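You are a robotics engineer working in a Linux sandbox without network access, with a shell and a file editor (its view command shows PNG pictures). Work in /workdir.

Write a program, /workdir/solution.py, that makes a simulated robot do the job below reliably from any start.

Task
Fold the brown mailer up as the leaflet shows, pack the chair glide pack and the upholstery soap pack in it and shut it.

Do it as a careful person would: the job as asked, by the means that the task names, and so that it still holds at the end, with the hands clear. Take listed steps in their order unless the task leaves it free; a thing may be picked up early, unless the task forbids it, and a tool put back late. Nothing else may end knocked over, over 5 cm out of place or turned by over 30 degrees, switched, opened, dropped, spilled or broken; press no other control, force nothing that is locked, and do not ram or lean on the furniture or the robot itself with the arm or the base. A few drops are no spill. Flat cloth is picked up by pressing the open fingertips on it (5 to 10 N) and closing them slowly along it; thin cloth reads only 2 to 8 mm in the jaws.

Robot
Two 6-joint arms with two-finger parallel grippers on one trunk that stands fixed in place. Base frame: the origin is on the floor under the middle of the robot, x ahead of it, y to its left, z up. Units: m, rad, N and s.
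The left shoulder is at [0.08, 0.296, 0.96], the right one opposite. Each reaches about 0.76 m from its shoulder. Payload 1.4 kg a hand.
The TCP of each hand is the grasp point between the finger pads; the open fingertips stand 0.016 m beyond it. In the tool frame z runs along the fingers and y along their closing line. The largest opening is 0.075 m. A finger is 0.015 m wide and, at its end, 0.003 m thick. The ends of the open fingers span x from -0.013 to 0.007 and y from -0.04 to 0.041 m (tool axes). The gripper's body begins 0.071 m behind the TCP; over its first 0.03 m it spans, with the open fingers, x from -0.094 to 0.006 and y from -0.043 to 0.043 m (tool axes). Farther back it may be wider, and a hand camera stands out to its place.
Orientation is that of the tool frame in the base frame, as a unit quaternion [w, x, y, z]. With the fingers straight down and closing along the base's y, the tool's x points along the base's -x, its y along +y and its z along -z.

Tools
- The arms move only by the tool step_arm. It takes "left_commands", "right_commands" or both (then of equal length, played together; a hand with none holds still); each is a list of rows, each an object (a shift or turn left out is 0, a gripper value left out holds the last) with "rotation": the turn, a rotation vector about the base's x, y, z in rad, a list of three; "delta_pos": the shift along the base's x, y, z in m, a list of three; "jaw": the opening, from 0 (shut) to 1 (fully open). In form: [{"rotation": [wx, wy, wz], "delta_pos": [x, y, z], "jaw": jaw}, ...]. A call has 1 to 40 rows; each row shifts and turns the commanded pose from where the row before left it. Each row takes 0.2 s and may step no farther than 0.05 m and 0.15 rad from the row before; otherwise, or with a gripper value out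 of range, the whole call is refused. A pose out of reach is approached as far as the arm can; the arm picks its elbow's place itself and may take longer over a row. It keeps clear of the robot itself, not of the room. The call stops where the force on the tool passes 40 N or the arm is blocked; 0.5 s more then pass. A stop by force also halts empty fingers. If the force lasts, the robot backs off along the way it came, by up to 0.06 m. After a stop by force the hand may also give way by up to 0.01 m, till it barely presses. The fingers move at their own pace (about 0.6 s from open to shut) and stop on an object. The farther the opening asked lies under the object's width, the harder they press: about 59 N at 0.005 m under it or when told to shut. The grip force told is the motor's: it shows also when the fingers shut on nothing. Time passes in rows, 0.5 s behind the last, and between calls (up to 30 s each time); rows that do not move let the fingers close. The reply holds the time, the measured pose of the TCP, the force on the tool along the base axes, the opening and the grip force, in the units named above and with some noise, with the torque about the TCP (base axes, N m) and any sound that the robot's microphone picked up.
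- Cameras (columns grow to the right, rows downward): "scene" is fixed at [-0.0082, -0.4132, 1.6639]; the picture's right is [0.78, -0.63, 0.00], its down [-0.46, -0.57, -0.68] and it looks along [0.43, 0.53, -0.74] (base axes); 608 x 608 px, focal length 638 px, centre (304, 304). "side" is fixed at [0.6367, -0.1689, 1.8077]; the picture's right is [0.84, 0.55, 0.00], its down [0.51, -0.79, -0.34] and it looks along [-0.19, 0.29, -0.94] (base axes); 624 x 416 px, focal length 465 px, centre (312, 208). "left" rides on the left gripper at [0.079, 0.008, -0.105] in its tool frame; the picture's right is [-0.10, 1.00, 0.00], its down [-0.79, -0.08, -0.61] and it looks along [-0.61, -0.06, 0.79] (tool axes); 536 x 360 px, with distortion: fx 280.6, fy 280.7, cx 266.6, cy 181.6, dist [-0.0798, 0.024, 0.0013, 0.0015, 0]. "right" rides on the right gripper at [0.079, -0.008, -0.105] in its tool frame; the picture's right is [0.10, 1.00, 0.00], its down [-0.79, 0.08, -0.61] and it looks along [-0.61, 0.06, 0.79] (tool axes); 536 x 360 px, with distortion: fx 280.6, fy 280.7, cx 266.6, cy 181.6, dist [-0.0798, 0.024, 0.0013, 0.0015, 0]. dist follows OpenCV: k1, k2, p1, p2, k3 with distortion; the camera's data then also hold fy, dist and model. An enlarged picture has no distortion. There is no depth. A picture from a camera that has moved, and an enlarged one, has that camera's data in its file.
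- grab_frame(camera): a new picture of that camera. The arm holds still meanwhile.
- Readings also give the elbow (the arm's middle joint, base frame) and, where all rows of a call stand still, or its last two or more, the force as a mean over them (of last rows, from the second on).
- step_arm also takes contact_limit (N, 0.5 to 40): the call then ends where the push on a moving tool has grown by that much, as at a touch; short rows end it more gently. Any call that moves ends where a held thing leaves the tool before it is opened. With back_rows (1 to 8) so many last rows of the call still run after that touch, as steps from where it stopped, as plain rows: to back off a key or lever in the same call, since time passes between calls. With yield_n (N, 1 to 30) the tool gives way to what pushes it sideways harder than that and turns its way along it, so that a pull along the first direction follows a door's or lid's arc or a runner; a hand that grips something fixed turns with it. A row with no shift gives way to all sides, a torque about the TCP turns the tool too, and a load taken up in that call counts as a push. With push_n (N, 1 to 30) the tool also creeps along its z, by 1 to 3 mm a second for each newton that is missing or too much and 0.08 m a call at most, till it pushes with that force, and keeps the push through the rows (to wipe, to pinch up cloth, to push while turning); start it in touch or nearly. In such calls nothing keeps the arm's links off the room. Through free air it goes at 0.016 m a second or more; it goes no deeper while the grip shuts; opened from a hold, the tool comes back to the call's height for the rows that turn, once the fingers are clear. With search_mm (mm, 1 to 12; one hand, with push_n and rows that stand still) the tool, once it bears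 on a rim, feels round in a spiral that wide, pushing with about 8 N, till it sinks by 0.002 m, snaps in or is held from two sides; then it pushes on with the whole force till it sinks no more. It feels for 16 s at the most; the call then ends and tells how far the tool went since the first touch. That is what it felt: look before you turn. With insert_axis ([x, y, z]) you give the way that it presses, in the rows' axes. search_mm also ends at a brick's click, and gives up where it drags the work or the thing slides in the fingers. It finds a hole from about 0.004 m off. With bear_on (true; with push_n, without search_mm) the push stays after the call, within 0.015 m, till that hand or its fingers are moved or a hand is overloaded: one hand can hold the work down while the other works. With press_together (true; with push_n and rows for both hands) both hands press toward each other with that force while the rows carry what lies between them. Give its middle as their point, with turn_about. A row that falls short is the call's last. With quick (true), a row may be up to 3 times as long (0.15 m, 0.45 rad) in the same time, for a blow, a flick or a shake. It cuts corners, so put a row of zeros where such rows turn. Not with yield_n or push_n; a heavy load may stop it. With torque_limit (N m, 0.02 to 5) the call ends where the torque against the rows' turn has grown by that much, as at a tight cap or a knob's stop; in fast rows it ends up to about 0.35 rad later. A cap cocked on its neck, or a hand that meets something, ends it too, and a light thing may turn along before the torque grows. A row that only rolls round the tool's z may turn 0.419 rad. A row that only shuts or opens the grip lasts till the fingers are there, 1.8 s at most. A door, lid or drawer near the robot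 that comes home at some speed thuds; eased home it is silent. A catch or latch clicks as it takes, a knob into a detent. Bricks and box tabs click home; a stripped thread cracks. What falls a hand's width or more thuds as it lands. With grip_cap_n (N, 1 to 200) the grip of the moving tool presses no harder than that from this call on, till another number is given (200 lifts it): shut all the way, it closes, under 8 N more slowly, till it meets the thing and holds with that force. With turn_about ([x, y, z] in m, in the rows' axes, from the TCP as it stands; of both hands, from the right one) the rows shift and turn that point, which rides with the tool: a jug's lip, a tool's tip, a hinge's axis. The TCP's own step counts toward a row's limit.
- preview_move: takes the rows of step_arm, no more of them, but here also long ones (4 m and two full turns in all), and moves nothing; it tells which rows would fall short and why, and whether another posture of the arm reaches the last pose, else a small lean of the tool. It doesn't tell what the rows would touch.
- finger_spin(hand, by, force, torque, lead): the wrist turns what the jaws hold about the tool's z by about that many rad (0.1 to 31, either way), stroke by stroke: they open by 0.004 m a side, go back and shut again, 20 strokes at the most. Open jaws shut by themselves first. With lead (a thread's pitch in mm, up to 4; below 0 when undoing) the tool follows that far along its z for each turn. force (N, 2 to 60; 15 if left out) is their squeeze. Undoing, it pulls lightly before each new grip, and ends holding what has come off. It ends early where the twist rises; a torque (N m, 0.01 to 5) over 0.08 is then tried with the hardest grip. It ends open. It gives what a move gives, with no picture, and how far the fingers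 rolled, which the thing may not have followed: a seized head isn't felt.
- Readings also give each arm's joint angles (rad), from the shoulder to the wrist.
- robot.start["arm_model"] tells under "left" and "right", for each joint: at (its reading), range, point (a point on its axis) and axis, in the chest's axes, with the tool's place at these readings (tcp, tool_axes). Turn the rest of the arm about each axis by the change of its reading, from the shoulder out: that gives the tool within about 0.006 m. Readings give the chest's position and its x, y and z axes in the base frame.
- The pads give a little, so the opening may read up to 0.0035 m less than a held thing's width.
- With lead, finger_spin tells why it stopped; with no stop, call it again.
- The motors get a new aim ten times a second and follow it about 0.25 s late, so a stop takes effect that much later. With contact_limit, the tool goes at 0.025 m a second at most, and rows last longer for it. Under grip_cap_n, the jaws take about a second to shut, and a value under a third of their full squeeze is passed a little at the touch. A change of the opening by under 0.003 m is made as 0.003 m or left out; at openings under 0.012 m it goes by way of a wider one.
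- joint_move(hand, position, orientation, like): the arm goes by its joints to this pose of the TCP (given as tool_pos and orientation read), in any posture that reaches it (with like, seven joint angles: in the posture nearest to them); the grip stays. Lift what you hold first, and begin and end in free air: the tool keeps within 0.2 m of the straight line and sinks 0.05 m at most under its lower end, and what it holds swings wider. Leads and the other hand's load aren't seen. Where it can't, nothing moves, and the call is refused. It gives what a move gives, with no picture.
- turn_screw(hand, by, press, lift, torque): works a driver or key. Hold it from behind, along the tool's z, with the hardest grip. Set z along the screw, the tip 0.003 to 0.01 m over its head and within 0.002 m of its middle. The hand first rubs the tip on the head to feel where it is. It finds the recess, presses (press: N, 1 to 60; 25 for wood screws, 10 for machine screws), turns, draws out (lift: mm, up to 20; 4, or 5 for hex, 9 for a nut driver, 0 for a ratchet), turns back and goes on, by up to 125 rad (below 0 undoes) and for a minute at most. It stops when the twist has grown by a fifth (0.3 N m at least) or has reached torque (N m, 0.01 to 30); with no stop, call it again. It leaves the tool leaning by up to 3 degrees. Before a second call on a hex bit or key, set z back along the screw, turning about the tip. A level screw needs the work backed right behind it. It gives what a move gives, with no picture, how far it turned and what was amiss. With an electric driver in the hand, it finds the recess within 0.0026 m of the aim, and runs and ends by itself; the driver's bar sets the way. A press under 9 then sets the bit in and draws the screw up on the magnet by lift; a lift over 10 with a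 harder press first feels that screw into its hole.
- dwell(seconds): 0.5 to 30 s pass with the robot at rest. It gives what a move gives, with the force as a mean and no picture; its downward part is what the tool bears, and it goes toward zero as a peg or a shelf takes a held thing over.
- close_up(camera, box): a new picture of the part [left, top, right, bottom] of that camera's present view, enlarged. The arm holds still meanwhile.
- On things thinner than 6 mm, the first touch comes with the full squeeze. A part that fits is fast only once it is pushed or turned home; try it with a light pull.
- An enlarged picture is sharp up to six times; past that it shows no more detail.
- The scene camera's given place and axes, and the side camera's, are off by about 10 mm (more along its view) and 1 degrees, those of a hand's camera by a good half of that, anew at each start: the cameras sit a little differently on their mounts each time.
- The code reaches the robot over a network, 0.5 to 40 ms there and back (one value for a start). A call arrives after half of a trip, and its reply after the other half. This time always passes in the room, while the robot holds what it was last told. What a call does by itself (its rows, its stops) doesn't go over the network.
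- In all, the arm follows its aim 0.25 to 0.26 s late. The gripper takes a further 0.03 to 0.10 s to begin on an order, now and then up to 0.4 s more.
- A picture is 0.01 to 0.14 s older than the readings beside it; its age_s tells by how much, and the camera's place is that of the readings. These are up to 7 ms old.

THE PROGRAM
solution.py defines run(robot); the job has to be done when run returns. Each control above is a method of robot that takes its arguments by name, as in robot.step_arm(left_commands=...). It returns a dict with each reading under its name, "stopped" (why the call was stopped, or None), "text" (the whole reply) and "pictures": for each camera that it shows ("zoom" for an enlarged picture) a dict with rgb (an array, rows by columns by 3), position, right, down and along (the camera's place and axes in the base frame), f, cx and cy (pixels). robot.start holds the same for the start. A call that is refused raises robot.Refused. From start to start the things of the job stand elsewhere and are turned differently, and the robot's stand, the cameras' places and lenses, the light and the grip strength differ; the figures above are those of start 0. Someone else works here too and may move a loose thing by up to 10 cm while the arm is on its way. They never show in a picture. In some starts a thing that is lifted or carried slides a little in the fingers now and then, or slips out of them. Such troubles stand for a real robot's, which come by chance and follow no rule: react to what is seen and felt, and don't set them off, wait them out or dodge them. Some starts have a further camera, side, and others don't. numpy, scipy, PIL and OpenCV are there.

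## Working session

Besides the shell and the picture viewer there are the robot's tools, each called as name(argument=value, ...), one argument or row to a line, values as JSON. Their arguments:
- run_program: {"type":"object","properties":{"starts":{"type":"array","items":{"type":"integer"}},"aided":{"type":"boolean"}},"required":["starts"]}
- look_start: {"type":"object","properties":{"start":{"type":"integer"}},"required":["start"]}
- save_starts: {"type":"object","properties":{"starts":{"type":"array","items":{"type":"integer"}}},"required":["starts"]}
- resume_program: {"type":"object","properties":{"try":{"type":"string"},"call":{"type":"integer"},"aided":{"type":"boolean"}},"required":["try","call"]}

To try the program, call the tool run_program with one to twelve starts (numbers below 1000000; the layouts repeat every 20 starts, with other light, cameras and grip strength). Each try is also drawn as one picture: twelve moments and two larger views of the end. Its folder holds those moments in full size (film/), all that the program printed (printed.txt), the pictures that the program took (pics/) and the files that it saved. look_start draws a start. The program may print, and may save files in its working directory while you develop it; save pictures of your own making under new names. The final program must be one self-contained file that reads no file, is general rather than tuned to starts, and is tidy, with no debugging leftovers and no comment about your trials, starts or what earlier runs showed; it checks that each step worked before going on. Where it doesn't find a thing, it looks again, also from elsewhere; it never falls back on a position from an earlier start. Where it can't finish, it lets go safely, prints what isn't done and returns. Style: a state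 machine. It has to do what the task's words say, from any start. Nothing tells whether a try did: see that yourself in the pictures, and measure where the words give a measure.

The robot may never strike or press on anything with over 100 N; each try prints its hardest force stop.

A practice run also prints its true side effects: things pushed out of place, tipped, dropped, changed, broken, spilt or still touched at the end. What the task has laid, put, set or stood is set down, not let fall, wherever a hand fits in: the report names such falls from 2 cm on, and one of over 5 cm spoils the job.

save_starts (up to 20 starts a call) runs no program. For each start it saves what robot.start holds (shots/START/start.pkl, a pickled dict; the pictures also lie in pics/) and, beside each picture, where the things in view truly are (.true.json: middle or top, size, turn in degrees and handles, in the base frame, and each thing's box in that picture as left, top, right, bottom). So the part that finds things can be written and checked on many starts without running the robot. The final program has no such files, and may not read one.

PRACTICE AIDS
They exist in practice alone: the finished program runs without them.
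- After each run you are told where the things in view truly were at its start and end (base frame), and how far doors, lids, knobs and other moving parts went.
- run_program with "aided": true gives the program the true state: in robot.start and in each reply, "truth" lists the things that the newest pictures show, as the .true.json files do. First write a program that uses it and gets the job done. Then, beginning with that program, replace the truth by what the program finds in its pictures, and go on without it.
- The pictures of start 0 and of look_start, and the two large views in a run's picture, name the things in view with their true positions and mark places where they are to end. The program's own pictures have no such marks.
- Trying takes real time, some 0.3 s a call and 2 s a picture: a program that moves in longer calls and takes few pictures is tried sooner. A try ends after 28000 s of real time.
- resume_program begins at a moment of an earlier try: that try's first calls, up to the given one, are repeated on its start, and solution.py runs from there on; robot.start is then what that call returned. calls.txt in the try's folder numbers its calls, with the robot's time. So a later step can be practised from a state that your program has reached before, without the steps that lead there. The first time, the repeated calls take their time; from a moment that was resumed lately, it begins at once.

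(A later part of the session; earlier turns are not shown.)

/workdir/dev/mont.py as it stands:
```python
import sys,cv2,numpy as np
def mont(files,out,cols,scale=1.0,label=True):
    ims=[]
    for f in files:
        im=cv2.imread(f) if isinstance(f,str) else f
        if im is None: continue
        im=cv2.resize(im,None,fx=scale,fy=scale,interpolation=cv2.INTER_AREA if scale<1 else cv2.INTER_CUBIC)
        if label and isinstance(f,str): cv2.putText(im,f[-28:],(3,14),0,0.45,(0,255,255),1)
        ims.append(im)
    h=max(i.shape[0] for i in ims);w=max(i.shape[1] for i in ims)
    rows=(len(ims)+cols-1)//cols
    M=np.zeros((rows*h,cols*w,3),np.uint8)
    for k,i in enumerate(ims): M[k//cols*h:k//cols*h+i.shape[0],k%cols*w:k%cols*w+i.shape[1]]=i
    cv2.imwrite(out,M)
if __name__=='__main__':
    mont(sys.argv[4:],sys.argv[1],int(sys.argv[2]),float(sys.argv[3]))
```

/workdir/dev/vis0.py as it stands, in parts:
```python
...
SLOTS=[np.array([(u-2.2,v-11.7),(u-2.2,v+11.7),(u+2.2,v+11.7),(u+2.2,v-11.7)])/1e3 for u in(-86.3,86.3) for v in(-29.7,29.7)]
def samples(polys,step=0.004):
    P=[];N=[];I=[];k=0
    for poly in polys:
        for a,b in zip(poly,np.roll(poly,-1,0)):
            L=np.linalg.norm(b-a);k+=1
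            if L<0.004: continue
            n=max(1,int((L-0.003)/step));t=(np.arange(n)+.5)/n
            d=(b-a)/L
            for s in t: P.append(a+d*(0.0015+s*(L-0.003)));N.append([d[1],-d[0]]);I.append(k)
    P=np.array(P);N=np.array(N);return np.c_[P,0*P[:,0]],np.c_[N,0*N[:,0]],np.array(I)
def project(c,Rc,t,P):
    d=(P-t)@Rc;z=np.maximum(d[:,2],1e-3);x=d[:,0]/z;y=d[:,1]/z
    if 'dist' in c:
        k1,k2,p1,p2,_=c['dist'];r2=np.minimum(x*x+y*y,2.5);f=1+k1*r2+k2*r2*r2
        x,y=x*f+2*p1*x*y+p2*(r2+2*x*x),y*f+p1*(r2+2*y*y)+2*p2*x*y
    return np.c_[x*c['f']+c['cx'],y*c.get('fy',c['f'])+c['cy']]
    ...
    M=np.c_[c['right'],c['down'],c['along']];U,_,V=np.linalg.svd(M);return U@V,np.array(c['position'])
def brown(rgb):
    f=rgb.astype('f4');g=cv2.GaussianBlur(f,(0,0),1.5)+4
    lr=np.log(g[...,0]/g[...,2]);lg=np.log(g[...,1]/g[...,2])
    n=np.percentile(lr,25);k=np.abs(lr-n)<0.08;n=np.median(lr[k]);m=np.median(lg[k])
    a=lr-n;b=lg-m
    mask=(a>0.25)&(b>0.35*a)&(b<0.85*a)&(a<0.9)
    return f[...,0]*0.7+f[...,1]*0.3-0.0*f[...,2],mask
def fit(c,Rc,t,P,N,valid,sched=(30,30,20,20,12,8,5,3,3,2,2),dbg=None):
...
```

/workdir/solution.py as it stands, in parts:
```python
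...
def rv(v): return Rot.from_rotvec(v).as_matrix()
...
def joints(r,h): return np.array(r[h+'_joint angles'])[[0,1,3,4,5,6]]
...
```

```bash
cd /workdir/dev; cat > c1_kin.py <<'E'
import cv2
import numpy as np
from scipy.ndimage import map_coordinates
from scipy.spatial.transform import Rotation

# ---------------------------------------------------------------- geometry

HALF_PI = np.pi / 2
EX, EY, EZ = np.eye(3)
DOWN = np.diag([-1.0, 1.0, -1.0])
rad = np.radians


def vec(*values):
    return np.array(values, float)


def unit(v):
    return np.asarray(v, float) / np.linalg.norm(v)


def turn(rotvec):
    return cv2.Rodrigues(np.asarray(rotvec, float))[0]


def turn_of(matrix):
    return Rotation.from_matrix(matrix).as_rotvec()


def rot_x(a):
    c, s = np.cos(a), np.sin(a)
    return np.array([[1, 0, 0], [0, c, -s], [0, s, c]])


def rot_y(a):
    c, s = np.cos(a), np.sin(a)
    return np.array([[c, 0, s], [0, 1, 0], [-s, 0, c]])


def rot_z(a):
    c, s = np.cos(a), np.sin(a)
    return np.array([[c, -s, 0], [s, c, 0], [0, 0, 1]])


def from_quaternion(q):
    return Rotation.from_quat([q[1], q[2], q[3], q[0]]).as_matrix()


def wrap(angle):
    return (angle + np.pi) % (2 * np.pi) - np.pi


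# -------------------------------------------------------------- kinematics

SIDE = {"left": 1, "right": -1}
Q_LOW = vec(-2.583, -1.536, 0.035, -1.536, 0.035, -2.059)
Q_HIGH = vec(3.019, 2.059, 3.054, 1.536, 3.107, 2.059)
Q_MIDDLE = vec(0, 0.8, HALF_PI, 0.6, HALF_PI, 0)
WRIST_TO_TCP = vec(0.044, 0, 0.1663)
UPPER_ARM, FOREARM, WRIST_DROP = 0.264, vec(0.245, 0, 0.06), 0.074


def arm_root(hand):
    return vec(0.06, 0.3 * SIDE[hand], 0.96)


def chain(hand, q):
    """A point on each joint's axis, the axes, and the pose of the tool."""
    s = SIDE[hand]
    r1 = rot_z(-s * q[0])
    p1 = arm_root(hand)
    p2 = p1 + 0.02 * r1[:, 0]
    p3 = p2 + UPPER_ARM * (r1 @ rot_y(q[1]))[:, 2]
    p4 = p3 + r1 @ rot_y(q[1] + q[2] - HALF_PI) @ FOREARM
    r4 = r1 @ rot_y(q[1] + q[2] + q[3] - np.pi)
    wrist = p4 - WRIST_DROP * r4[:, 2]
    r5 = r4 @ rot_x(s * (q[4] - HALF_PI))
    tool = r5 @ rot_z(s * q[5]) @ DOWN
    points = np.array([p1, p2, p3, p4, wrist, wrist])
    axes = np.array([-s * EZ, r1[:, 1], r1[:, 1], r1[:, 1], s * r4[:, 0], s * r5[:, 2]])
    return points, axes, wrist + tool @ WRIST_TO_TCP, tool


def inverse(hand, p, tool):
    """The joint angles for a pose of the tool, or None if it is too far."""
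    s = SIDE[hand]
    w = p - tool @ WRIST_TO_TCP - arm_root(hand)
    azimuth = np.arctan2(w[1], w[0])
    m = rot_z(-azimuth) @ tool @ DOWN
    pitch = np.arctan2(m[0, 2], m[2, 2])
    r = np.hypot(w[0], w[1]) - 0.02 + WRIST_DROP * np.sin(pitch)
    z = w[2] + WRIST_DROP * np.cos(pitch)
    lower = np.linalg.norm(FOREARM)
    bend = (r * r + z * z - UPPER_ARM ** 2 - lower ** 2) / (2 * UPPER_ARM * lower)
    if abs(bend) > 1:
        return None
    bend = np.arccos(bend)
    q2 = np.arctan2(r, z) - np.arctan2(lower * np.sin(bend), UPPER_ARM + lower * np.cos(bend))
    q3 = bend + np.arctan2(FOREARM[2], FOREARM[0])
    q5 = HALF_PI + s * np.arcsin(np.clip(-m[1, 2], -1, 1))
    return vec(-s * azimuth, q2, q3, pitch - q2 - q3 + np.pi, q5, s * np.arctan2(m[1, 0], m[1, 1]))


def joint_margin(q):
    """How far the joints are from their ends and from a stretched elbow."""
    if q is None:
        return -1.0
    return min((q - Q_LOW).min(), (Q_HIGH - q).min(), (q[2] - 0.4) / 2)


def gravity_torques(hand, q):
    points, axes, _, tool = chain(hand, q)
    centres = np.vstack([(points[1:4] + points[2:5]) / 2, points[4], points[4] + 0.07 * tool[:, 2]])
    weights = 9.81 * vec(1.47, 0.98, 0.47, 0.4, 0.7)
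    torques = np.zeros(6)
    for j in range(1, 6):
        lever = weights[j - 1:] @ (centres[j - 1:] - points[j])
        torques[j] = lever[0] * axes[j, 1] - lever[1] * axes[j, 0]
    return torques


E
cat > c2_arm.py <<'E'
# ------------------------------------------------------------------- arms

ROW_TIME = 0.2
STIFFNESS = vec(80, 80, 80, 10, 10, 10)
TIP = vec(-0.002, 0, 0.016)

# What sets the true hand apart from its reading, and how large each part may be.
ERROR_SPREAD = np.concatenate([
    [0.012] * 3, [0.015] * 3,                    # shift and turn of the arm's foot
    [0.012, 0.015, 0.015, 0.04, 0.04, 0.015],    # joint offsets
    [0, 0.001, 0.002, 0.01, 0.01, 0],            # sag per N m
    [0.001] * 6,                                 # backlash
    [0.006] * 6,                                 # scale of the joint readings
    [0.005] * 3, [0.01] * 3]) + 1e-6             # shift and turn of the hand camera
ERROR_MEAN = np.zeros(36)
ERROR_MEAN[18:24] = -0.0015


class Unfinished(Exception):
    """A step that cannot be done or did not work."""


class Arm:
    """One arm: its calibration, its friction and the pose that it was last told."""

    def __init__(self, hand, reply):
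        self.hand = hand
        self.errors = ERROR_MEAN.copy()
        self.friction = vec(0.004, 0.022, 0.018, 0.015, 0.011, 0.011)
        self.read(reply)
        self.q = self.measured.copy()
        self.way = np.zeros(6)
        self.trim = np.zeros(6)
        self.force = np.zeros(3)
        self.jaw = min(1.0, self.width / 0.075)
        self.told = vec(*reply[hand + "_tool_pos"]), from_quaternion(reply[hand + "_orientation"])
        picture = reply["pictures"][hand]
        axes, place = camera_pose(picture)
        self.mount = self.told[1].T @ axes, self.told[1].T @ (place - self.told[0])

    def read(self, reply):
        self.measured = vec(*reply[self.hand + "_joint angles"])[[0, 1, 3, 4, 5, 6]]
        self.width = reply[self.hand + "_gripper_width"]

    def pose_at(self, q, way=0.0, errors=None, gravity=None):
        """The true pose of the tool at these joint readings."""
        e = self.errors if errors is None else errors
        gravity = gravity_torques(self.hand, q) if gravity is None else gravity
        true_q = q + e[6:12] + e[12:18] * gravity + e[18:24] * way + e[24:30] * (q - Q_MIDDLE)
        p, tool = chain(self.hand, true_q)[2:]
        root, lean = arm_root(self.hand), turn(e[3:6])
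        return root + e[:3] + lean @ (p - root), lean @ tool

    def camera_at(self, q, way=0.0, errors=None, gravity=None):
        e = self.errors if errors is None else errors
        p, tool = self.pose_at(q, way, e, gravity)
        return tool @ turn(e[33:36]) @ self.mount[0], p + tool @ (self.mount[1] + e[30:33])

    def tip(self, planned=False):
        """Where the middle between the fingertips is, and the tool's axes."""
        p, tool = self.pose_at(self.q) if planned else self.pose_at(self.measured, self.way)
        return p + tool @ TIP, tool

    def joints_for(self, tip, tool):
        """The joint readings that put the fingertips there, or None."""
        p = tip - tool @ TIP
        aim_p, aim_tool = p, tool
        q = inverse(self.hand, p, tool)
        if q is None:
            aim_p = p + 0.03 * unit(arm_root(self.hand) - p)
        for _ in range(4):
            q = inverse(self.hand, aim_p, aim_tool)
            if q is None:
                return None
            got_p, got_tool = self.pose_at(q)
            aim_p, aim_tool = aim_p + p - got_p, tool @ got_tool.T @ aim_tool
        return q

    def row_to(self, q, jaw, force):
        """The rows that take the joints on to q and push with that force."""
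        self.way = np.clip(self.way + (q - self.q) / 0.0015, -1, 1)
        self.q, self.jaw, self.force = q, jaw, force
        points, axes, p, tool = chain(self.hand, q)
        torque = np.cross(axes, p + tool @ TIP - points) @ force
        aim = q + self.way * (self.friction - self.errors[18:24]) + self.trim + torque / STIFFNESS
        aim = np.clip(aim, Q_LOW + 0.012, Q_HIGH - 0.012)
        p, tool = chain(self.hand, aim)[2:]
        step = np.r_[p - self.told[0], turn_of(tool @ self.told[1].T)]
        self.told = p, tool
        return step


class Path:
    """A motion of one arm, laid out as joint angles for every row."""

    def __init__(self, arm):
        self.arm = arm
        self.rows = []
        self.q, self.jaw, self.force = arm.q, arm.jaw, arm.force
        self.tip, self.tool = arm.tip(planned=True)

    def add(self, q, force=None):
        self.q = q
        self.force = self.force if force is None else force
        self.rows.append((q, self.jaw, self.force))

    def line(self, tip=None, tool=None, speed=0.06, force=None, rows=None):
        tip = self.tip if tip is None else tip
        tool = self.tool if tool is None else tool
        start_force = self.force
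        force = start_force if force is None else np.asarray(force, float)
        rotation = turn_of(tool @ self.tool.T)
        length = max(np.linalg.norm(tip - self.tip), 0.15 * np.linalg.norm(rotation))
        count = rows or max(1, int(np.ceil(length / (speed * ROW_TIME))))
        for f in np.arange(1, count + 1) / count:
            q = self.arm.joints_for(self.tip + f * (tip - self.tip), turn(f * rotation) @ self.tool)
            if joint_margin(q) < -0.02:
                raise Unfinished(f"a place is out of the {self.arm.hand} hand's reach: {tip} {q}")
            self.add(q, start_force + f * (force - start_force))
        self.tip, self.tool = tip, tool
        return self

    def swing(self, tip, tool, speed=0.6):
        """Go to a pose by the joints."""
        q = self.arm.joints_for(tip, tool)
        if joint_margin(q) < -0.02:
            raise Unfinished(f"a place is out of the {self.arm.hand} hand's reach: {tip} {q}")
        start = self.q
        count = int(np.abs((q - start) * [1.5, 1.5, 1.3, 1, 1, 0.7]).max() / (speed * ROW_TIME)) + 2
        for f in np.arange(1, count + 1) / count:
            self.add(start + (q - start) * (0.6 * f + 0.4 * f * f * (3 - 2 * f)))
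        self.tip, self.tool = tip, tool
        return self

    def grip(self, jaw, rows=0):
        self.jaw = jaw
        return self.wait(rows)

    def wait(self, rows):
        for _ in range(rows):
            self.add(self.q)
        return self


def play(robot, arms, *paths, **options):
    """Run the paths of one or both arms together."""
    count = max(len(path.rows) for path in paths)
    commands = {path.arm.hand + "_commands": [] for path in paths}
    for path in paths:
        path.wait(count - len(path.rows))
    for k in range(count):
        steps = [path.arm.row_to(*path.rows[k]) for path in paths]
        parts = 1 + int(max(max(np.linalg.norm(s[:3]) / 0.049, np.linalg.norm(s[3:]) / 0.148) for s in steps))
        for path, step in zip(paths, steps):
            row = {"delta_pos": (step[:3] / parts).tolist(), "rotation": (step[3:] / parts).tolist(),
                   "jaw": float(path.arm.jaw)}
            commands[path.arm.hand + "_commands"] += [row] * parts
    total = len(next(iter(commands.values())))
    for first in range(0, total, 40):
        reply = robot.step_arm(**{name: rows[first:first + 40] for name, rows in commands.items()}, **options)
        for arm in arms:
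            arm.read(reply)
        if reply["stopped"]:
            raise Unfinished("a motion was stopped: " + reply["stopped"])
    return reply


E
cat > c0_cam.py <<'E'
# ---------------------------------------------------------------- cameras


def camera_pose(picture):
    u, _, v = np.linalg.svd(np.column_stack([picture["right"], picture["down"], picture["along"]]))
    return u @ v, np.array(picture["position"], float)


def project(picture, pose, points):
    d = (np.atleast_2d(points) - pose[1]) @ pose[0]
    depth = np.maximum(d[:, 2], 1e-3)
    x, y = d[:, 0] / depth, d[:, 1] / depth
    if "dist" in picture:
        k1, k2, p1, p2 = picture["dist"][:4]
        r2 = np.minimum(x * x + y * y, 2.5)
        g = 1 + k1 * r2 + k2 * r2 * r2
        x, y = x * g + 2 * p1 * x * y + p2 * (r2 + 2 * x * x), y * g + p1 * (r2 + 2 * y * y) + 2 * p2 * x * y
    return np.column_stack([x * picture["f"] + picture["cx"], y * picture.get("fy", picture["f"]) + picture["cy"]])


E
cat > x_lib.py <<'E'
# ---- experiment helpers
import pickle,base64,zlib,time
np.set_printoptions(precision=4,suppress=True,linewidth=200)
EAR=[(90.3,59.5),(137.7,59.5),(141.9,63.5),(141.9,101.2),(116.9,115.2),(90.3,117)]
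WING=[(82.5+53.2*t,122+46.6*t*t) for t in np.linspace(0,1,7)]+[(135.7,204),(82.5,222.8)]
TUCK=[(57.2+20*np.cos(a),266+20*np.sin(a)) for a in np.linspace(0,HALF_PI,5)]
half=[(0,-108),(5.5,-109.5),(9.5,-113.5),(11,-119),(90.3,-119)]+[(u,-v) for u,v in EAR[::-1]]+[(93.3,-56.5),(98,-57.8),(156.3,-57.8),(156.3,-53.9),(223,-50.6),(223,50.6),(156.3,53.9),(156.3,57.8),(98,57.8),(93.3,56.5)]+EAR+[(90.3,119.4),(82.5,119.4)]+WING+[(82.5,229.5),(77.2,229.5)]+TUCK
OUT=np.array(half+[(-u,v) for u,v in half[::-1][:-1]])/1e3
SLOTS=[np.array([(u-2.2,v-11.7),(u-2.2,v+11.7),(u+2.2,v+11.7),(u+2.2,v-11.7)])/1e3 for u in(-86.3,86.3) for v in(-29.7,29.7)]
E
python3 - <<'E'
src=open('vis0.py').read()
s=src[src.index('def samples'):src.index('def project')]+src[src.index('def brown'):]
s=s.replace('rv(','turn(').replace('project(c,turn(e[3:])@Rc,t+e[:3],','project(c,(turn(e[3:])@Rc,t+e[:3]),').replace('project(c,Rc,t,','project(c,(Rc,t),')
open('x_lib.py','a').write(s)
E
cat >> x_lib.py <<'E'
FING=np.array([[(.005,0,.016),(-.008,0,.016),(.005,.002,.016),(-.008,.002,.016),(.007,.008,-.013),(-.036,.008,-.013),(-.036,0,-.013),(.007,0,-.013)],
 [(.007,.008,-.013),(-.036,.008,-.013),(-.036,0,-.013),(.007,0,-.013),(.008,.022,-.058),(-.085,.022,-.05),(-.085,0,-.05),(.008,0,-.058)]])
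def hand_mask(arm,pic,grow=13):
    m=np.zeros(pic['rgb'].shape[:2],'u1');e=arm.errors;pose=(turn(e[33:36])@arm.mount[0],arm.mount[1]+e[30:33])
    for s in(1,-1):
        for F in FING: cv2.fillConvexPoly(m,cv2.convexHull(project(pic,pose,(F+[0,arm.width/2,0])*[1,s,1]).astype('i4')),1)
    B=np.array([(x,y,z) for x in(.008,-.09) for y in(-.062,.062) for z in(-.056,-.075)])
    cv2.fillConvexPoly(m,cv2.convexHull(project(pic,pose,B).astype('i4')),1)
    return cv2.dilate(m,np.ones((grow,grow)))==0
def tool_axes(z,x):
    z=unit(z);x=unit(x-z*(np.array(x)@z));return np.column_stack([x,np.cross(z,x),z])
SHORT={'front wall':'F','back wall':'B','lid':'L','tuck flap':'T','left front ear':'lfe','right front ear':'rfe','left back ear':'lbe','right back ear':'rbe','left outer wall':'lo','right outer wall':'ro','left wall top':'lt','right wall top':'rt','left inner wall':'li','right inner wall':'ri','left lid wing':'lw','right lid wing':'rw'}
class X:
    def __init__(s,robot):
        s.robot=robot;s.arms={h:Arm(h,robot.start) for h in SIDE};s.L=s.arms['left'];s.R=s.arms['right'];s.obs={h:[] for h in SIDE};s.T={};s.see(robot.start);s.cams={c:p for c,p in robot.start['pictures'].items() if c not in SIDE};s.calls=0
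        s.pose()
    def see(s,r):
        s.fresh=[t['name'] for t in r.get('truth',[])]
        for t in r.get('truth',[]): s.T[t['name']]=t
    def pose(s):
        m=s.T['brown mailer'];s.C=vec(*m['centre'][:2],0.74);s.M=rot_z(rad(m['yaw']))
    def W(s,u,v,z): return s.C+s.M@vec(u,v,z)/1e3
    def loc(s,p): return (s.M.T@(p-s.C)*1e3).round(1)
    def tool(s,z,x): return s.M@tool_axes(vec(*z),vec(*x))
    def go(s,*paths,say=None,**k):
        r=play(s.robot,s.arms.values(),*paths,**k);s.see(r);s.r=r
        for k in r:
            if 'reach' in k or 'sound' in k or 'heard' in k or 'clear' in k: print('   !',k,r[k])
        if say is not None: print(say,*[f"{p.arm.hand[0]} {s.loc(p.arm.tip()[0])} d{(s.M.T@(p.arm.tip()[0]-p.tip)*1e3).round(1)} F{r[p.arm.hand+'_wrist_force']}" for p in paths],s.state())
        return r
    def state(s):
        m=s.T['brown mailer'];return f"box{s.loc(vec(*m['centre']))} y{m['yaw']:.0f} t{m['tilt']} "+' '.join(f"{v}={s.T['brown mailer '+k]['now']:.0f}" for k,v in SHORT.items() if 'brown mailer '+k in s.fresh and abs(s.T['brown mailer '+k]['now'])>=1)
    def shot(s,cam,P,half):
        c=s.cams[cam];u=project(c,camera_pose(c),P)[0];h=half*c['f']/((P-c['position'])@c['along']);H,W=c['rgb'].shape[:2];h=min(h,H/2);hw=h*W/H;u=np.clip(u,[hw,h],[W-hw,H-h])
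        r=s.robot.close_up(camera=cam,box=[int(u[0]-hw),int(u[1]-h),int(u[0]+hw),int(u[1]+h)]);s.see(r);return r['pictures']['zoom']
    def learn(s,a,q0):
        k=np.abs(a.q-q0)>0.05;aim=a.way*(a.friction-a.errors[18:24]);got=(a.q+aim-a.measured)*a.way
        a.friction[k]+=0.3*(got-a.friction)[k]
    def calibrate(s,h,n=8):
        a=s.arms[h];rng=np.random.default_rng(1);P0,N0,_=samples([OUT]+SLOTS);P=s.W(0,0,3)+P0@s.M.T;N=N0@s.M.T;cand=[]
        while len(cand)<150:
            tilt=rng.uniform(0,0.8);az=rng.uniform(-np.pi,np.pi);R=turn([tilt*np.cos(az),tilt*np.sin(az),0])@rot_z(rng.uniform(-2.2,2.2)+(0 if h=='left' else 1))@DOWN
            cam=R@[0.079,0,-0.105];d=R@[-0.3,0,0.95]
            if d[2]>-0.6: continue
            z=rng.uniform(0.81,0.9);aim=s.W(rng.uniform(-80,80),rng.uniform(-30,100),0);p=aim+d*(z+cam[2]-aim[2])/d[2]-cam;q=inverse(h,p,R);w=p-R@WRIST_TO_TCP
            if joint_margin(q)<0.12 or p[1]>0.33 or (p+cam)[0]<0.22 or (p+cam)[2]<0.84 or p[0]>s.C[0]+0.15 or w[1]>0.36 or w[0]<0.23 or w[0]>s.C[0]+0.18: continue
            cand.append((q,p,R))
        Q=np.array([c[0] for c in cand]);pick=[int(np.abs(Q-a.q).sum(1).argmin())]
        while len(pick)<n: pick.append(int(np.min([np.linalg.norm((Q-Q[i])*[1,1,1,1,1,.6],axis=1) for i in pick],0).argmax()))
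        while pick:
            i=min(pick,key=lambda i:np.abs(Q[i]-a.q).max());pick.remove(i);q,p,R=cand[i];q0=a.q
            s.go(Path(a).grip(0).swing(p+R@TIP,R).wait(4));s.learn(a,q0)
            pic=s.robot.grab_frame(camera=h)['pictures'][h];R0,t0=a.camera_at(a.measured,a.way)
            Rc,t,A,r,good,_,_=fit(pic,R0,t0,P,N,hand_mask(a,pic))
            if good.sum()>100 and np.median(np.abs(r[good]))<0.3: s.obs[h].append((a.measured,a.way,Rc,t,gravity_torques(h,a.measured)));s.solve(a)
            else: print('bad view',good.sum())
        print(h,'cal rms',s.solve(a),'fric',a.friction*1e3,'\n',(a.errors*1e3).round(1))
    def solve(s,a):
        def f(e):
            o=[]
            for q,w,Rc,t,g in s.obs[a.hand]:
                R,p=a.camera_at(q,w,e,g);d=turn_of(Rc@R.T);o+=[(t-p+np.cross(d,R[:,2]*0.15))/0.0005,d/0.002]
            return np.concatenate(o+[(e-ERROR_MEAN)/ERROR_SPREAD])
        for _ in range(2):
            e=a.errors;r=f(e);J=np.array([(f(e+d*1e-6)-r)/1e-6 for d in np.eye(36)]).T;a.errors=e-np.linalg.lstsq(J,r,rcond=None)[0]
        return f(a.errors)[:-36].std().round(2)
    def save(s,name):
        d={k:v for k,v in s.__dict__.items() if k not in('robot','r','L','R','arms')};d['armd']={h:a.__dict__ for h,a in s.arms.items()}
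        d['cams']={c:dict(p,rgb=np.zeros(p['rgb'].shape[:2],bool)) for c,p in s.cams.items()}
        pickle.dump(d,open(name+'.state','wb'));s.robot.dwell(seconds=0.5);print('saved',name)
    @staticmethod
    def load(robot,blob):
        d=pickle.loads(zlib.decompress(base64.b64decode(blob)));s=X.__new__(X);s.arms={}
        for h,v in d.pop('armd').items(): s.arms[h]=Arm.__new__(Arm);s.arms[h].__dict__.update(v)
        s.__dict__.update(d);s.robot=robot;s.L=s.arms['left'];s.R=s.arms['right'];return s
E
cat > build.py <<'E'
import sys,base64,zlib,glob,os
d='/workdir/dev/'
s=''.join(open(d+f).read() for f in('c1_kin.py','c0_cam.py','c2_arm.py','x_lib.py'))
if len(sys.argv)>2: s+='BLOB=%r\n'%base64.b64encode(zlib.compress(open(glob.glob('/workdir/runs/'+sys.argv[2])[0],'rb').read()))
open('/workdir/solution.py','w').write(s+open(d+sys.argv[1]).read())
compile(open('/workdir/solution.py').read(),'s','exec')
E
cat > e1.py <<'E'
def run(robot):
    x=X(robot);L,R=x.L,x.R
    x.calibrate('left')
    x.go(Path(L).swing(vec(0.3,0.3,0.92),DOWN))
    x.go(Path(R).swing(vec(0.35,-0.1,0.92),rot_z(0.6)@DOWN))
    x.calibrate('right',7)
    x.go(Path(R).swing(vec(0.35,-0.15,0.92),rot_z(0.6)@DOWN))
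    t=x.tool((0,0,-1),(0,-1,0))
    x.go(Path(L).swing(x.W(0,0,60),t).wait(3),say='above')
    x.go(Path(L).line(x.W(0,0,10),speed=0.03).wait(3),say='near')
    x.shot('scene',x.W(0,0,50),0.08)
    x.go(Path(L).line(x.W(0,0,3),speed=0.02).wait(3),say='at')
    for f in(3,6,10,15,0):
        x.go(Path(L).line(force=[0,0,-f],rows=3).wait(3),say=f'f{f}')
    x.go(Path(L).line(x.W(0,0,60)).wait(2),say='up')
    x.shot('side',x.W(0,60,0),0.27)
    x.save('cal')
E
python3 build.py e1.py
```

```text
(no output)
```

run_program(
  starts=[9],
  aided=true,
)

```text
start 9: the program ran to its end; ended at 107 s after 45 calls; force stops 0; side effects: none; picture: runs/005_start9/film.png
truly, at the start (base frame, m): brown mailer middle [0.471, 0.198, 0.742], turned -90.0 degrees; chair glide pack middle [0.703, -0.254, 0.749], turned -159.0 degrees; brown mailer inside top [0.475, 0.198, 0.743], turned -90.0 degrees; upholstery soap pack middle [0.686, -0.116, 0.749], turned -6.0 degrees; green cloth middle [0.403, 0.527, 0.763], its own corners [[0.314, 0.554, 0.742], [0.399, 0.488, 0.741], [0.333, 0.481, 0.747], [0.495, 0.652, 0.745]], 22% lying open; brown mailer left front ear middle [0.385, 0.313, 0.742], turned to -0.0 degrees (shut 90.0, open 0.0); brown mailer left inner wall middle [0.472, 0.392, 0.741], turned to 0.0 degrees (shut 90.0, open 0.0); white tray middle [0.435, -0.235, 0.752], turned -90.0 degrees; brown mailer left wall top middle [0.471, 0.357, 0.742], turned to 0.0 degrees (shut 90.0, open 0.0); teal lint roller middle [0.55, 0.455, 0.832], turned -90.0 degrees; brown mailer left outer wall middle [0.471, 0.323, 0.742], turned to -0.0 degrees (shut 90.0, open 0.0); sticky roll middle [0.55, 0.555, 0.79], turned -90.0 degrees; brown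 mailer front wall middle [0.383, 0.198, 0.742], turned to 0.0 degrees (shut 90.0, open 0.0); brown mailer left back ear middle [0.558, 0.312, 0.742], turned to 0.0 degrees (shut 90.0, open 0.0); clear cover middle [0.635, 0.525, 0.8], turned -90.0 degrees
truly, at the end (base frame, m): brown mailer middle [0.471, 0.198, 0.741], turned -90.0 degrees; chair glide pack middle [0.703, -0.254, 0.749], turned -159.0 degrees; brown mailer inside top [0.475, 0.198, 0.743], turned -90.0 degrees; upholstery soap pack middle [0.686, -0.116, 0.749], turned -6.0 degrees; brown mailer front wall middle [0.383, 0.198, 0.742], turned to 0.0 degrees (shut 90.0, open 0.0); brown mailer back wall middle [0.559, 0.197, 0.742], turned to 0.0 degrees (shut 90.0, open 0.0); brown mailer left outer wall middle [0.471, 0.323, 0.742], turned to 0.0 degrees (shut 90.0, open 0.0); brown mailer right outer wall middle [0.47, 0.073, 0.742], turned to 0.0 degrees (shut 90.0, open 0.0); brown mailer left front ear middle [0.385, 0.313, 0.742], turned to 0.0 degrees (shut 90.0, open 0.0); brown mailer right front ear middle [0.384, 0.083, 0.742], turned to 0.0 degrees (shut 90.0, open 0.0); brown mailer left back ear middle [0.558, 0.312, 0.742], turned to 0.0 degrees (shut 90.0, open 0.0); brown mailer right back ear middle [0.557, 0.082, 0.742], turned to 0.0 degrees (shut 90.0, open 0.0); brown mailer left wall top middle [0.471, 0.357, 0.742], turned to 0.0 degrees (shut 90.0, open 0.0); brown mailer right wall top middle [0.47, 0.038, 0.742], turned to -0.0 degrees (shut 90.0, open 0.0); brown mailer lid middle [0.645, 0.197, 0.742], turned to -0.0 degrees (shut 90.0, open 0.0); brown mailer left inner wall middle [0.472, 0.392, 0.742], turned to 0.0 degrees (shut 90.0, open 0.0)
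truly, parts that move: brown mailer left front ear turns from 90 (shut) to 0 (open) degrees: -0 at the start, -0 to -0 on the way, 0 at the end; brown mailer left inner wall turns from 90 (shut) to 0 (open) degrees: 0 at the start, 0 to 0 on the way, 0 at the end; brown mailer left wall top turns from 90 (shut) to 0 (open) degrees: 0 at the start, 0 to 0 on the way, 0 at the end; brown mailer left outer wall turns from 90 (shut) to 0 (open) degrees: -0 at the start, -0 to -0 on the way, 0 at the end; brown mailer front wall turns from 90 (shut) to 0 (open) degrees: 0 at the start, 0 to 0 on the way, 0 at the end; brown mailer left back ear turns from 90 (shut) to 0 (open) degrees: 0 at the start, 0 to 0 on the way, 0 at the end; brown mailer back wall turns from 90 (shut) to 0 (open) degrees: 0 at the start, 0 to 0 on the way, 0 at the end; brown mailer right outer wall turns from 90 (shut) to 0 (open) degrees: 0 at the start, 0 to 0 on the way, 0 at the end
left cal rms 0.65 fric [ 2.7903 18.2134 13.914  15.6133 11.2514  9.6828] 
 [ 12.8  -2.5  -2.9   1.  -21.   -6.2   4.    5.8  15.8  46.6  29.1  -7.5  -0.    0.2  -0.1   2.6   5.8   0.   -2.2  -1.8  -1.5  -1.5  -1.3  -0.7  -1.2   0.9  -0.4  -3.5  -4.1  -0.7   1.   -0.6  -2.8
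 -12.2   5.4   3.7]
right cal rms 0.59 fric [ 4.8428 26.5087 17.7603 12.3524 12.0516 10.415 ] 
 [ 13.   -5.3   0.   -3.  -16.6  -2.3  -1.5  13.4  14.1  33.7 -33.1  11.2  -0.   -0.2  -0.    6.6   4.8  -0.   -2.   -2.   -2.   -0.8  -1.9  -1.6   0.5  -2.4  -2.9  -0.1  -4.8  -0.5   4.4  -1.6  -1.7
  -1.2   7.8   5.7]
above l [-0.6 -0.5 60.1] d[-0.6 -0.5  0.1] F[-7.9, 2.3, 0.9] box[0. 0. 2.] y-90 t0 
near l [-0.2  0.9 12.6] d[-0.2  0.9  2.6] F[-0.6, 0.8, 2.2] box[0. 0. 2.] y-90 t0 
at l [-0.4  0.5  5.6] d[-0.4  0.5  2.6] F[-0.2, 1.4, 3.8] box[0. 0. 2.] y-90 t0 
f3 l [-0.7 -0.9  3.4] d[-0.7 -0.9  0.4] F[-3.1, 0.7, 6.2] box[0. 0. 1.] y-90 t0 
f6 l [ 0.1 -1.   2.5] d[ 0.1 -1.  -0.5] F[-3.7, 1.2, 8.8] box[0. 0. 1.] y-90 t0 
f10 l [-1.1 -0.9  1.3] d[-1.1 -0.9 -1.7] F[-1.7, 0.6, 11.3] box[0. 0. 1.] y-90 t0 
f15 l [-0.8 -1.4  0.4] d[-0.8 -1.4 -2.6] F[-0.9, 1.4, 16.5] box[0. 0. 1.] y-90 t0 
f0 l [-0.  -1.6  3.4] d[-0.  -1.6  0.4] F[-8.6, 2.9, 3.0] box[0. 0. 1.] y-90 t0 
up l [-0.9 -3.1 57.9] d[-0.9 -3.1 -2.1] F[-0.1, 0.2, -3.3] box[0. 0. 1.] y-90 t0 
saved cal
```

```bash
cd /workdir/dev; tail -2 ../runs/005_start9/calls.txt; cat > e2.py <<'E'
def run(robot):
    x=X.load(robot,BLOB);L,R=x.L,x.R
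    tl=x.tool((0,0.5,-0.87),(-1,0,0));u=-35
    x.go(Path(L).line(x.W(u,-130,60),tl,speed=.15).wait(2))
    tr=x.tool((-.42,.15,-0.9),(0.3,-1,0))
    x.go(Path(R).swing(x.W(115,-10,60),tr).line(x.W(115,-10,3)).line(force=[0,0,-8],rows=3).wait(2),say='hold')
    x.go(Path(L).line(x.W(u,-130,0)).line(force=[0,0,-3],rows=2).wait(2),say='down')
    x.shot('scene',x.W(0,-80,40),0.15)
    x.go(Path(L).line(x.W(u,-114,0),speed=0.02).wait(2),say='in')
    x.shot('scene',x.W(u,-119,10),0.04)
    def arc(th,r): return x.W(u,-56.5-r*np.cos(rad(th)),1.5+r*np.sin(rad(th)))
    x.go(Path(L).line(force=[0,0,0],rows=2).line(arc(12,56),speed=0.02).wait(2),say='lift')
    x.shot('scene',x.W(u,-119,10),0.04)
    x.go(Path(L).line(arc(30,50),speed=0.03).wait(2),say='30')
    for th in(60,90,115,140):
        x.go(Path(L).line(arc(th-12,50),speed=0.04).line(arc(th,50),speed=0.04).wait(2),say=f'{th}')
        if th in(90,140): x.shot('scene',x.W(0,-60,40),0.15)
        p=Path(L)
        for t in np.arange(th,max(20,th-80),-20): p.line(arc(t,50))
        x.go(p.wait(3),say=' back')
    x.see(robot.dwell(seconds=20));print(x.state())
    x.go(Path(L).line(x.W(u,-130,60)))
    x.shot('side',x.W(0,60,0),0.27);print(x.state())
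    x.save('a')
E
python3 build.py e2.py '005*/cal.state'
```

```text
44 106.3 s close_up
45 107.4 s dwell
```

resume_program(
  try="005_start9",
  call=45,
  aided=true,
)

```text
start 9: the program ran to its end; ended at 168 s after 23 calls; force stops 0; side effects: mailer right side is still touched; picture: runs/006_start9/film.png
truly, at the start (base frame, m): brown mailer middle [0.471, 0.198, 0.742], turned -90.0 degrees; chair glide pack middle [0.703, -0.254, 0.749], turned -159.0 degrees; brown mailer inside top [0.475, 0.198, 0.743], turned -90.0 degrees; upholstery soap pack middle [0.686, -0.116, 0.749], turned -6.0 degrees; green cloth middle [0.403, 0.527, 0.763], its own corners [[0.314, 0.554, 0.742], [0.399, 0.488, 0.741], [0.333, 0.481, 0.747], [0.495, 0.652, 0.745]], 22% lying open; brown mailer left front ear middle [0.385, 0.313, 0.742], turned to -0.0 degrees (shut 90.0, open 0.0); brown mailer left inner wall middle [0.472, 0.392, 0.741], turned to 0.0 degrees (shut 90.0, open 0.0); white tray middle [0.435, -0.235, 0.752], turned -90.0 degrees; brown mailer left wall top middle [0.471, 0.357, 0.742], turned to 0.0 degrees (shut 90.0, open 0.0); teal lint roller middle [0.55, 0.455, 0.832], turned -90.0 degrees; brown mailer left outer wall middle [0.471, 0.323, 0.742], turned to -0.0 degrees (shut 90.0, open 0.0); sticky roll middle [0.55, 0.555, 0.79], turned -90.0 degrees; brown mailer front wall middle [0.383, 0.198, 0.742], turned to 0.0 degrees (shut 90.0, open 0.0); brown mailer left back ear middle [0.558, 0.312, 0.742], turned to 0.0 degrees (shut 90.0, open 0.0); clear cover middle [0.635, 0.525, 0.8], turned -90.0 degrees
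truly, at the end (base frame, m): brown mailer middle [0.471, 0.198, 0.741], turned -90.0 degrees; chair glide pack middle [0.703, -0.254, 0.749], turned -159.0 degrees; brown mailer inside top [0.475, 0.198, 0.743], turned -90.0 degrees; upholstery soap pack middle [0.686, -0.116, 0.749], turned -6.0 degrees; brown mailer right outer wall middle [0.47, 0.073, 0.741], turned to -0.0 degrees (shut 90.0, open 0.0); brown mailer right wall top middle [0.47, 0.038, 0.741], turned to 0.3 degrees (shut 90.0, open 0.0); brown mailer right front ear middle [0.384, 0.083, 0.742], turned to 0.0 degrees (shut 90.0, open 0.0); brown mailer right inner wall middle [0.47, 0.004, 0.742], turned to -0.0 degrees (shut 90.0, open 0.0); brown mailer front wall middle [0.383, 0.198, 0.742], turned to 0.0 degrees (shut 90.0, open 0.0); brown mailer right back ear middle [0.557, 0.082, 0.742], turned to 0.0 degrees (shut 90.0, open 0.0); brown mailer left front ear middle [0.385, 0.313, 0.742], turned to -0.0 degrees (shut 90.0, open 0.0); brown mailer back wall middle [0.559, 0.197, 0.742], turned to 0.0 degrees (shut 90.0, open 0.0); brown mailer left outer wall middle [0.471, 0.323, 0.742], turned to 0.0 degrees (shut 90.0, open 0.0); brown mailer right lid wing middle [0.645, 0.092, 0.742], turned to 0.0 degrees (shut 90.0, open 0.0); brown mailer left wall top middle [0.472, 0.358, 0.742], turned to -0.0 degrees (shut 90.0, open 0.0); brown mailer left inner wall middle [0.472, 0.392, 0.742], turned to -0.0 degrees (shut 90.0, open 0.0)
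truly, parts that move: brown mailer left front ear turns from 90 (shut) to 0 (open) degrees: -0 at the start, -0 to -0 on the way, -0 at the end; brown mailer left inner wall turns from 90 (shut) to 0 (open) degrees: 0 at the start, 0 to 0 on the way, -0 at the end; brown mailer left wall top turns from 90 (shut) to 0 (open) degrees: 0 at the start, 0 to 0 on the way, -0 at the end; brown mailer left outer wall turns from 90 (shut) to 0 (open) degrees: -0 at the start, -0 to -0 on the way, 0 at the end; brown mailer front wall turns from 90 (shut) to 0 (open) degrees: 0 at the start, 0 to 0 on the way, 0 at the end; brown mailer left back ear turns from 90 (shut) to 0 (open) degrees: 0 at the start, 0 to 0 on the way, -0 at the end; brown mailer back wall turns from 90 (shut) to 0 (open) degrees: 0 at the start, 0 to 0 on the way, 0 at the end; brown mailer right outer wall turns from 90 (shut) to 0 (open) degrees: 0 at the start, 0 to 0 on the way, -0 at the end
hold r [118.3 -14.8   3.5] d[ 3.3 -4.8  0.5] F[3.4, -0.4, 13.8] box[0. 0. 1.] y-90 t0 
down l [ -41.7 -140.5   -0.7] d[ -6.7 -10.5  -0.7] F[-6.5, -0.6, 16.5] box[0. 0. 1.] y-90 t0 
in l [ -42.8 -140.3   -1.3] d[ -7.8 -26.3  -1.3] F[-21.4, -4.5, 29.5] box[0. 0. 1.] y-90 t0 
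lift l [ -33.  -109.2   15.4] d[2.  2.1 2.3] F[1.0, -1.6, -3.6] box[0. 0. 1.] y-90 t0 
30 l [-34.  -99.4  27.8] d[1.  0.4 1.3] F[-1.4, -0.2, -4.8] box[0. 0. 1.] y-90 t0 
60 l [-34.5 -82.7  45. ] d[ 0.5 -1.2  0.2] F[-0.1, -1.3, -4.0] box[0. 0. 1.] y-90 t0 
 back l [-37.4 -98.7  32.1] d[-2.4 -3.9 -1.6] F[0.8, 1.4, 3.3] box[0. 0. 1.] y-90 t0 
90 l [-35.  -59.3  50.7] d[-0.  -2.8 -0.8] F[-6.0, 0.6, 1.1] box[0. 0. 1.] y-90 t0 
 back l [ -37.6 -104.2   24.2] d[-2.6 -4.4 -2.3] F[1.3, 0.7, 2.6] box[0. 0. 1.] y-90 t0 
115 l [-33.9 -35.1  47.2] d[1.1 0.3 0.4] F[-4.3, 1.1, 1.2] box[0. 0. 1.] y-90 t0 
 back l [-37.9 -89.1  41.3] d[-2.9 -3.9 -1.1] F[3.3, -1.2, -2.6] box[0. 0. 1.] y-90 t0 
140 l [-34.8 -21.6  33. ] d[ 0.2 -3.4 -0.6] F[-5.1, 1.5, 2.5] box[0. 0. 1.] y-90 t0 
 back l [-37.7 -67.6  50.4] d[-2.7 -2.4 -0.4] F[5.2, -1.1, -3.0] box[0. 0. 1.] y-90 t0 
box[0. 0. 1.] y-90 t0 
box[0. 0. 1.] y-90 t0 
saved a
```

```bash
cd /workdir; cat > dev/m.sh <<'E'
#!/bin/bash
# m.sh run cols scale [from] : montage of the run's zoom pictures
d=$(ls -d /workdir/runs/$1*|head -1); cd $d/pics
f=$(for i in *.png; do n=$((10#${i%%_*})); if [ $n -ge ${4:-1} ] && [ $n -le ${5:-99999} ]; then echo $i; fi; done)
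python3 /workdir/dev/mont.py /workdir/v/a.png $2 $3 $f; echo $f
E
chmod +x dev/m.sh; dev/m.sh 006 3 0.8 60
```

```text
067_zoom.png 069_zoom.png 071_zoom.png 077_zoom.png 084_zoom.png 089_zoom.png
```

View /workdir/v/a.png

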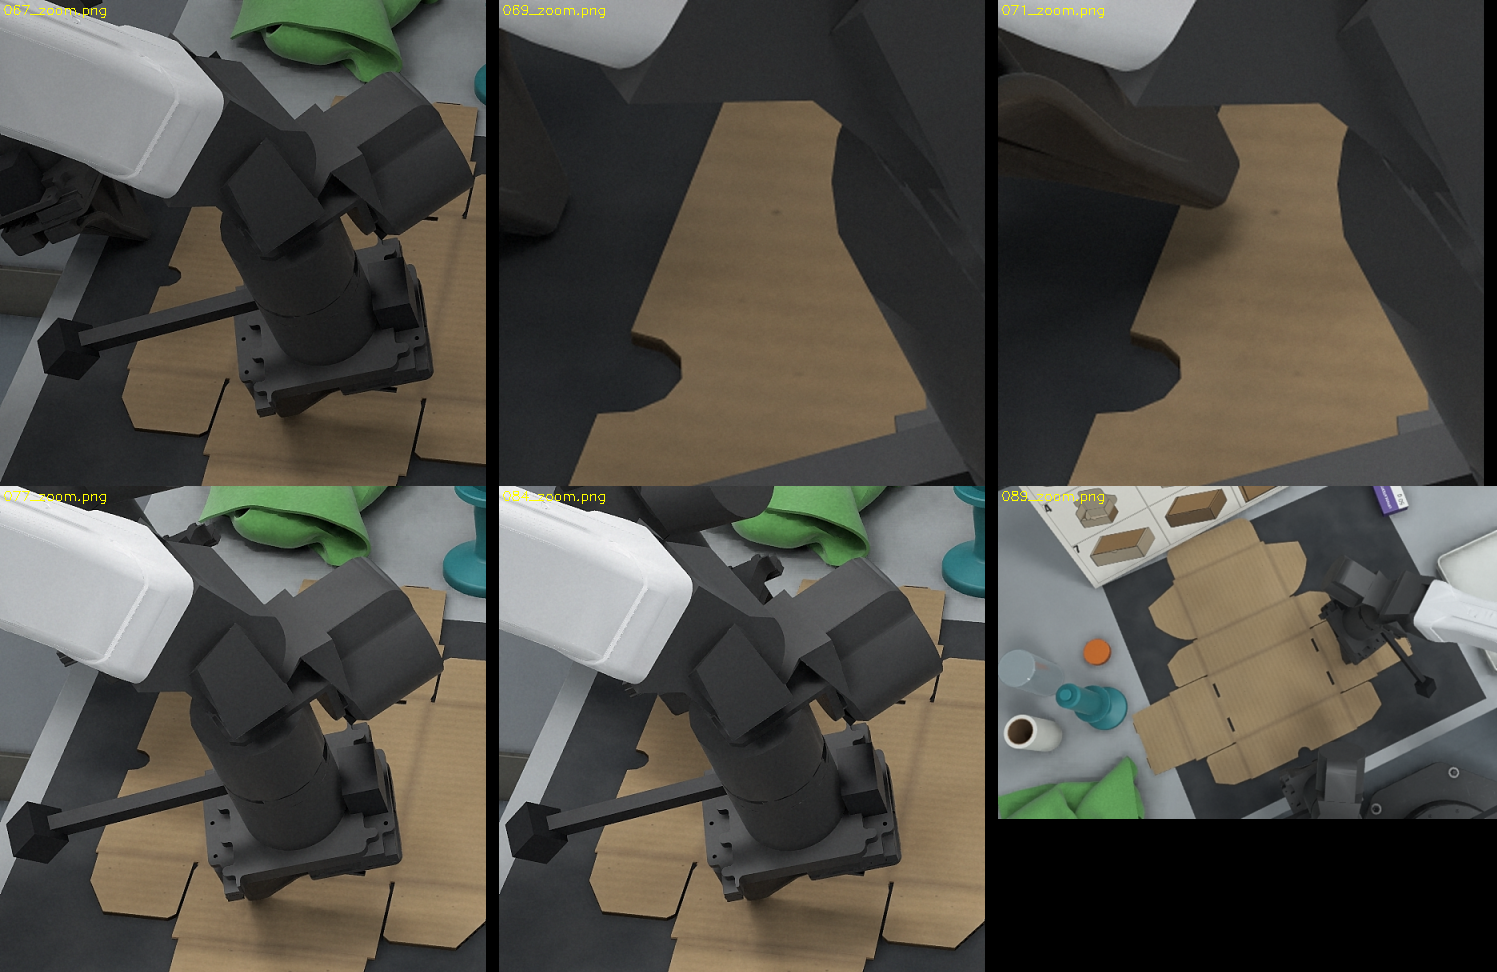

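```bash
cd /workdir/dev; cat > e3.py <<'E'
def run(robot):
    x=X.load(robot,BLOB);L,R=x.L,x.R;rng=np.random.default_rng(0);log=[]
    STIFFNESS[3]=40
    for tl in (x.tool((0,0.5,-0.87),(-1,0,0)),x.tool((0.4,0.,-0.87),(0,-1,0))):
        x.go(Path(L).line(x.W(-35,-135,60),tl,speed=.15).line(x.W(-35,-135,0)).line(force=[0,0,-8],rows=3).wait(2),say='dn')
        for i in range(14):
            L.trim=rng.normal(size=6)*[.012,.012,.012,.025,.04,.06]
            r=x.go(Path(L).wait(5));log.append((inverse('left',*L.told),L.measured,r['left_mean force'],r['left_ft_torque']))
        L.trim*=0
        x.go(Path(L).line(force=[0,0,0],rows=2).line(x.W(-35,-135,60)))
    T=[];E=[]
    for aim,q,F,t in log:
        P,A,p,_=chain('left',q);T.append(np.cross(A,p-P)@F+A@t);E.append(q-aim)
    T,E=np.array(T),np.array(E)
    for j in range(6):
        A=np.c_[E[:,j],np.ones(len(E))];c=np.linalg.lstsq(A,T[:,j],rcond=None)[0];print(j,c,(T[:,j]-A@c).std(),E[:,j].std())
    pickle.dump(log,open('log.pkl','wb'))
E
python3 build.py e3.py '005*/cal.state'
```

```text
(no output)
```

resume_program(
  try="005_start9",
  call=45,
)

```text
start 9: the program crashed; ended at 113 s after 1 calls; force stops 1, the hardest at 40 N; side effects: none; picture: runs/007_start9/film.png
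truly, at the start (base frame, m): brown mailer middle [0.471, 0.198, 0.742], turned -90.0 degrees; chair glide pack middle [0.703, -0.254, 0.749], turned -159.0 degrees; brown mailer inside top [0.475, 0.198, 0.743], turned -90.0 degrees; upholstery soap pack middle [0.686, -0.116, 0.749], turned -6.0 degrees; green cloth middle [0.403, 0.527, 0.763], its own corners [[0.314, 0.554, 0.742], [0.399, 0.488, 0.741], [0.333, 0.481, 0.747], [0.495, 0.652, 0.745]], 22% lying open; brown mailer left front ear middle [0.385, 0.313, 0.742], turned to -0.0 degrees (shut 90.0, open 0.0); brown mailer left inner wall middle [0.472, 0.392, 0.741], turned to 0.0 degrees (shut 90.0, open 0.0); white tray middle [0.435, -0.235, 0.752], turned -90.0 degrees; brown mailer left wall top middle [0.471, 0.357, 0.742], turned to 0.0 degrees (shut 90.0, open 0.0); teal lint roller middle [0.55, 0.455, 0.832], turned -90.0 degrees; brown mailer left outer wall middle [0.471, 0.323, 0.742], turned to -0.0 degrees (shut 90.0, open 0.0); sticky roll middle [0.55, 0.555, 0.79], turned -90.0 degrees; brown mailer front wall middle [0.383, 0.198, 0.742], turned to 0.0 degrees (shut 90.0, open 0.0); brown mailer left back ear middle [0.558, 0.312, 0.742], turned to 0.0 degrees (shut 90.0, open 0.0); clear cover middle [0.635, 0.525, 0.8], turned -90.0 degrees
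truly, at the end (base frame, m): brown mailer middle [0.471, 0.198, 0.741], turned -90.0 degrees; chair glide pack middle [0.703, -0.254, 0.749], turned -159.0 degrees; brown mailer inside top [0.475, 0.198, 0.743], turned -90.0 degrees; upholstery soap pack middle [0.686, -0.116, 0.749], turned -6.0 degrees; brown mailer front wall middle [0.383, 0.198, 0.742], turned to 0.0 degrees (shut 90.0, open 0.0); brown mailer left front ear middle [0.385, 0.313, 0.742], turned to 0.0 degrees (shut 90.0, open 0.0); brown mailer right front ear middle [0.384, 0.083, 0.742], turned to 0.0 degrees (shut 90.0, open 0.0); brown mailer left outer wall middle [0.471, 0.323, 0.742], turned to 0.0 degrees (shut 90.0, open 0.0); brown mailer left wall top middle [0.471, 0.357, 0.742], turned to 0.0 degrees (shut 90.0, open 0.0); brown mailer left inner wall middle [0.472, 0.392, 0.742], turned to 0.0 degrees (shut 90.0, open 0.0); brown mailer right outer wall middle [0.47, 0.073, 0.742], turned to 0.0 degrees (shut 90.0, open 0.0); white tray middle [0.435, -0.235, 0.752], turned -90.0 degrees; brown mailer back wall middle [0.559, 0.197, 0.742], turned to 0.0 degrees (shut 90.0, open 0.0); brown mailer left back ear middle [0.558, 0.312, 0.742], turned to 0.0 degrees (shut 90.0, open 0.0); brown mailer right wall top middle [0.47, 0.038, 0.742], turned to -0.0 degrees (shut 90.0, open 0.0); brown mailer right inner wall middle [0.47, 0.003, 0.742], turned to -0.0 degrees (shut 90.0, open 0.0)
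truly, parts that move: brown mailer left front ear turns from 90 (shut) to 0 (open) degrees: -0 at the start, -0 to -0 on the way, 0 at the end; brown mailer left inner wall turns from 90 (shut) to 0 (open) degrees: 0 at the start, 0 to 0 on the way, 0 at the end; brown mailer left wall top turns from 90 (shut) to 0 (open) degrees: 0 at the start, 0 to 0 on the way, 0 at the end; brown mailer left outer wall turns from 90 (shut) to 0 (open) degrees: -0 at the start, -0 to -0 on the way, 0 at the end; brown mailer front wall turns from 90 (shut) to 0 (open) degrees: 0 at the start, 0 to 0 on the way, 0 at the end; brown mailer left back ear turns from 90 (shut) to 0 (open) degrees: 0 at the start, 0 to 0 on the way, 0 at the end; brown mailer back wall turns from 90 (shut) to 0 (open) degrees: 0 at the start, 0 to 0 on the way, 0 at the end; brown mailer right outer wall turns from 90 (shut) to 0 (open) degrees: 0 at the start, 0 to 0 on the way, 0 at the end
Traceback (most recent call last):
  File "solution.py", line 440, in run
    x.go(Path(L).line(x.W(-35,-135,60),tl,speed=.15).line(x.W(-35,-135,0)).line(force=[0,0,-8],rows=3).wait(2),say='dn')
    ~~~~^^^^^^^^^^^^^^^^^^^^^^^^^^^^^^^^^^^^^^^^^^^^^^^^^^^^^^^^^^^^^^^^^^^^^^^^^^^^^^^^^^^^^^^^^^^^^^^^^^^^^^^^^^^^^^^^
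  File "solution.py", line 385, in go
    r=play(s.robot,s.arms.values(),*paths,**k);s.see(r);s.r=r
  File "solution.py", line 305, in play
    raise Unfinished("a motion was stopped: " + reply["stopped"])
<run_path>.Unfinished: a motion was stopped: stopped in row 26 (left hand): the force on the tool passed its limit at 40 N (the readings are from after the stop); the commanded pose is now the measured one
```

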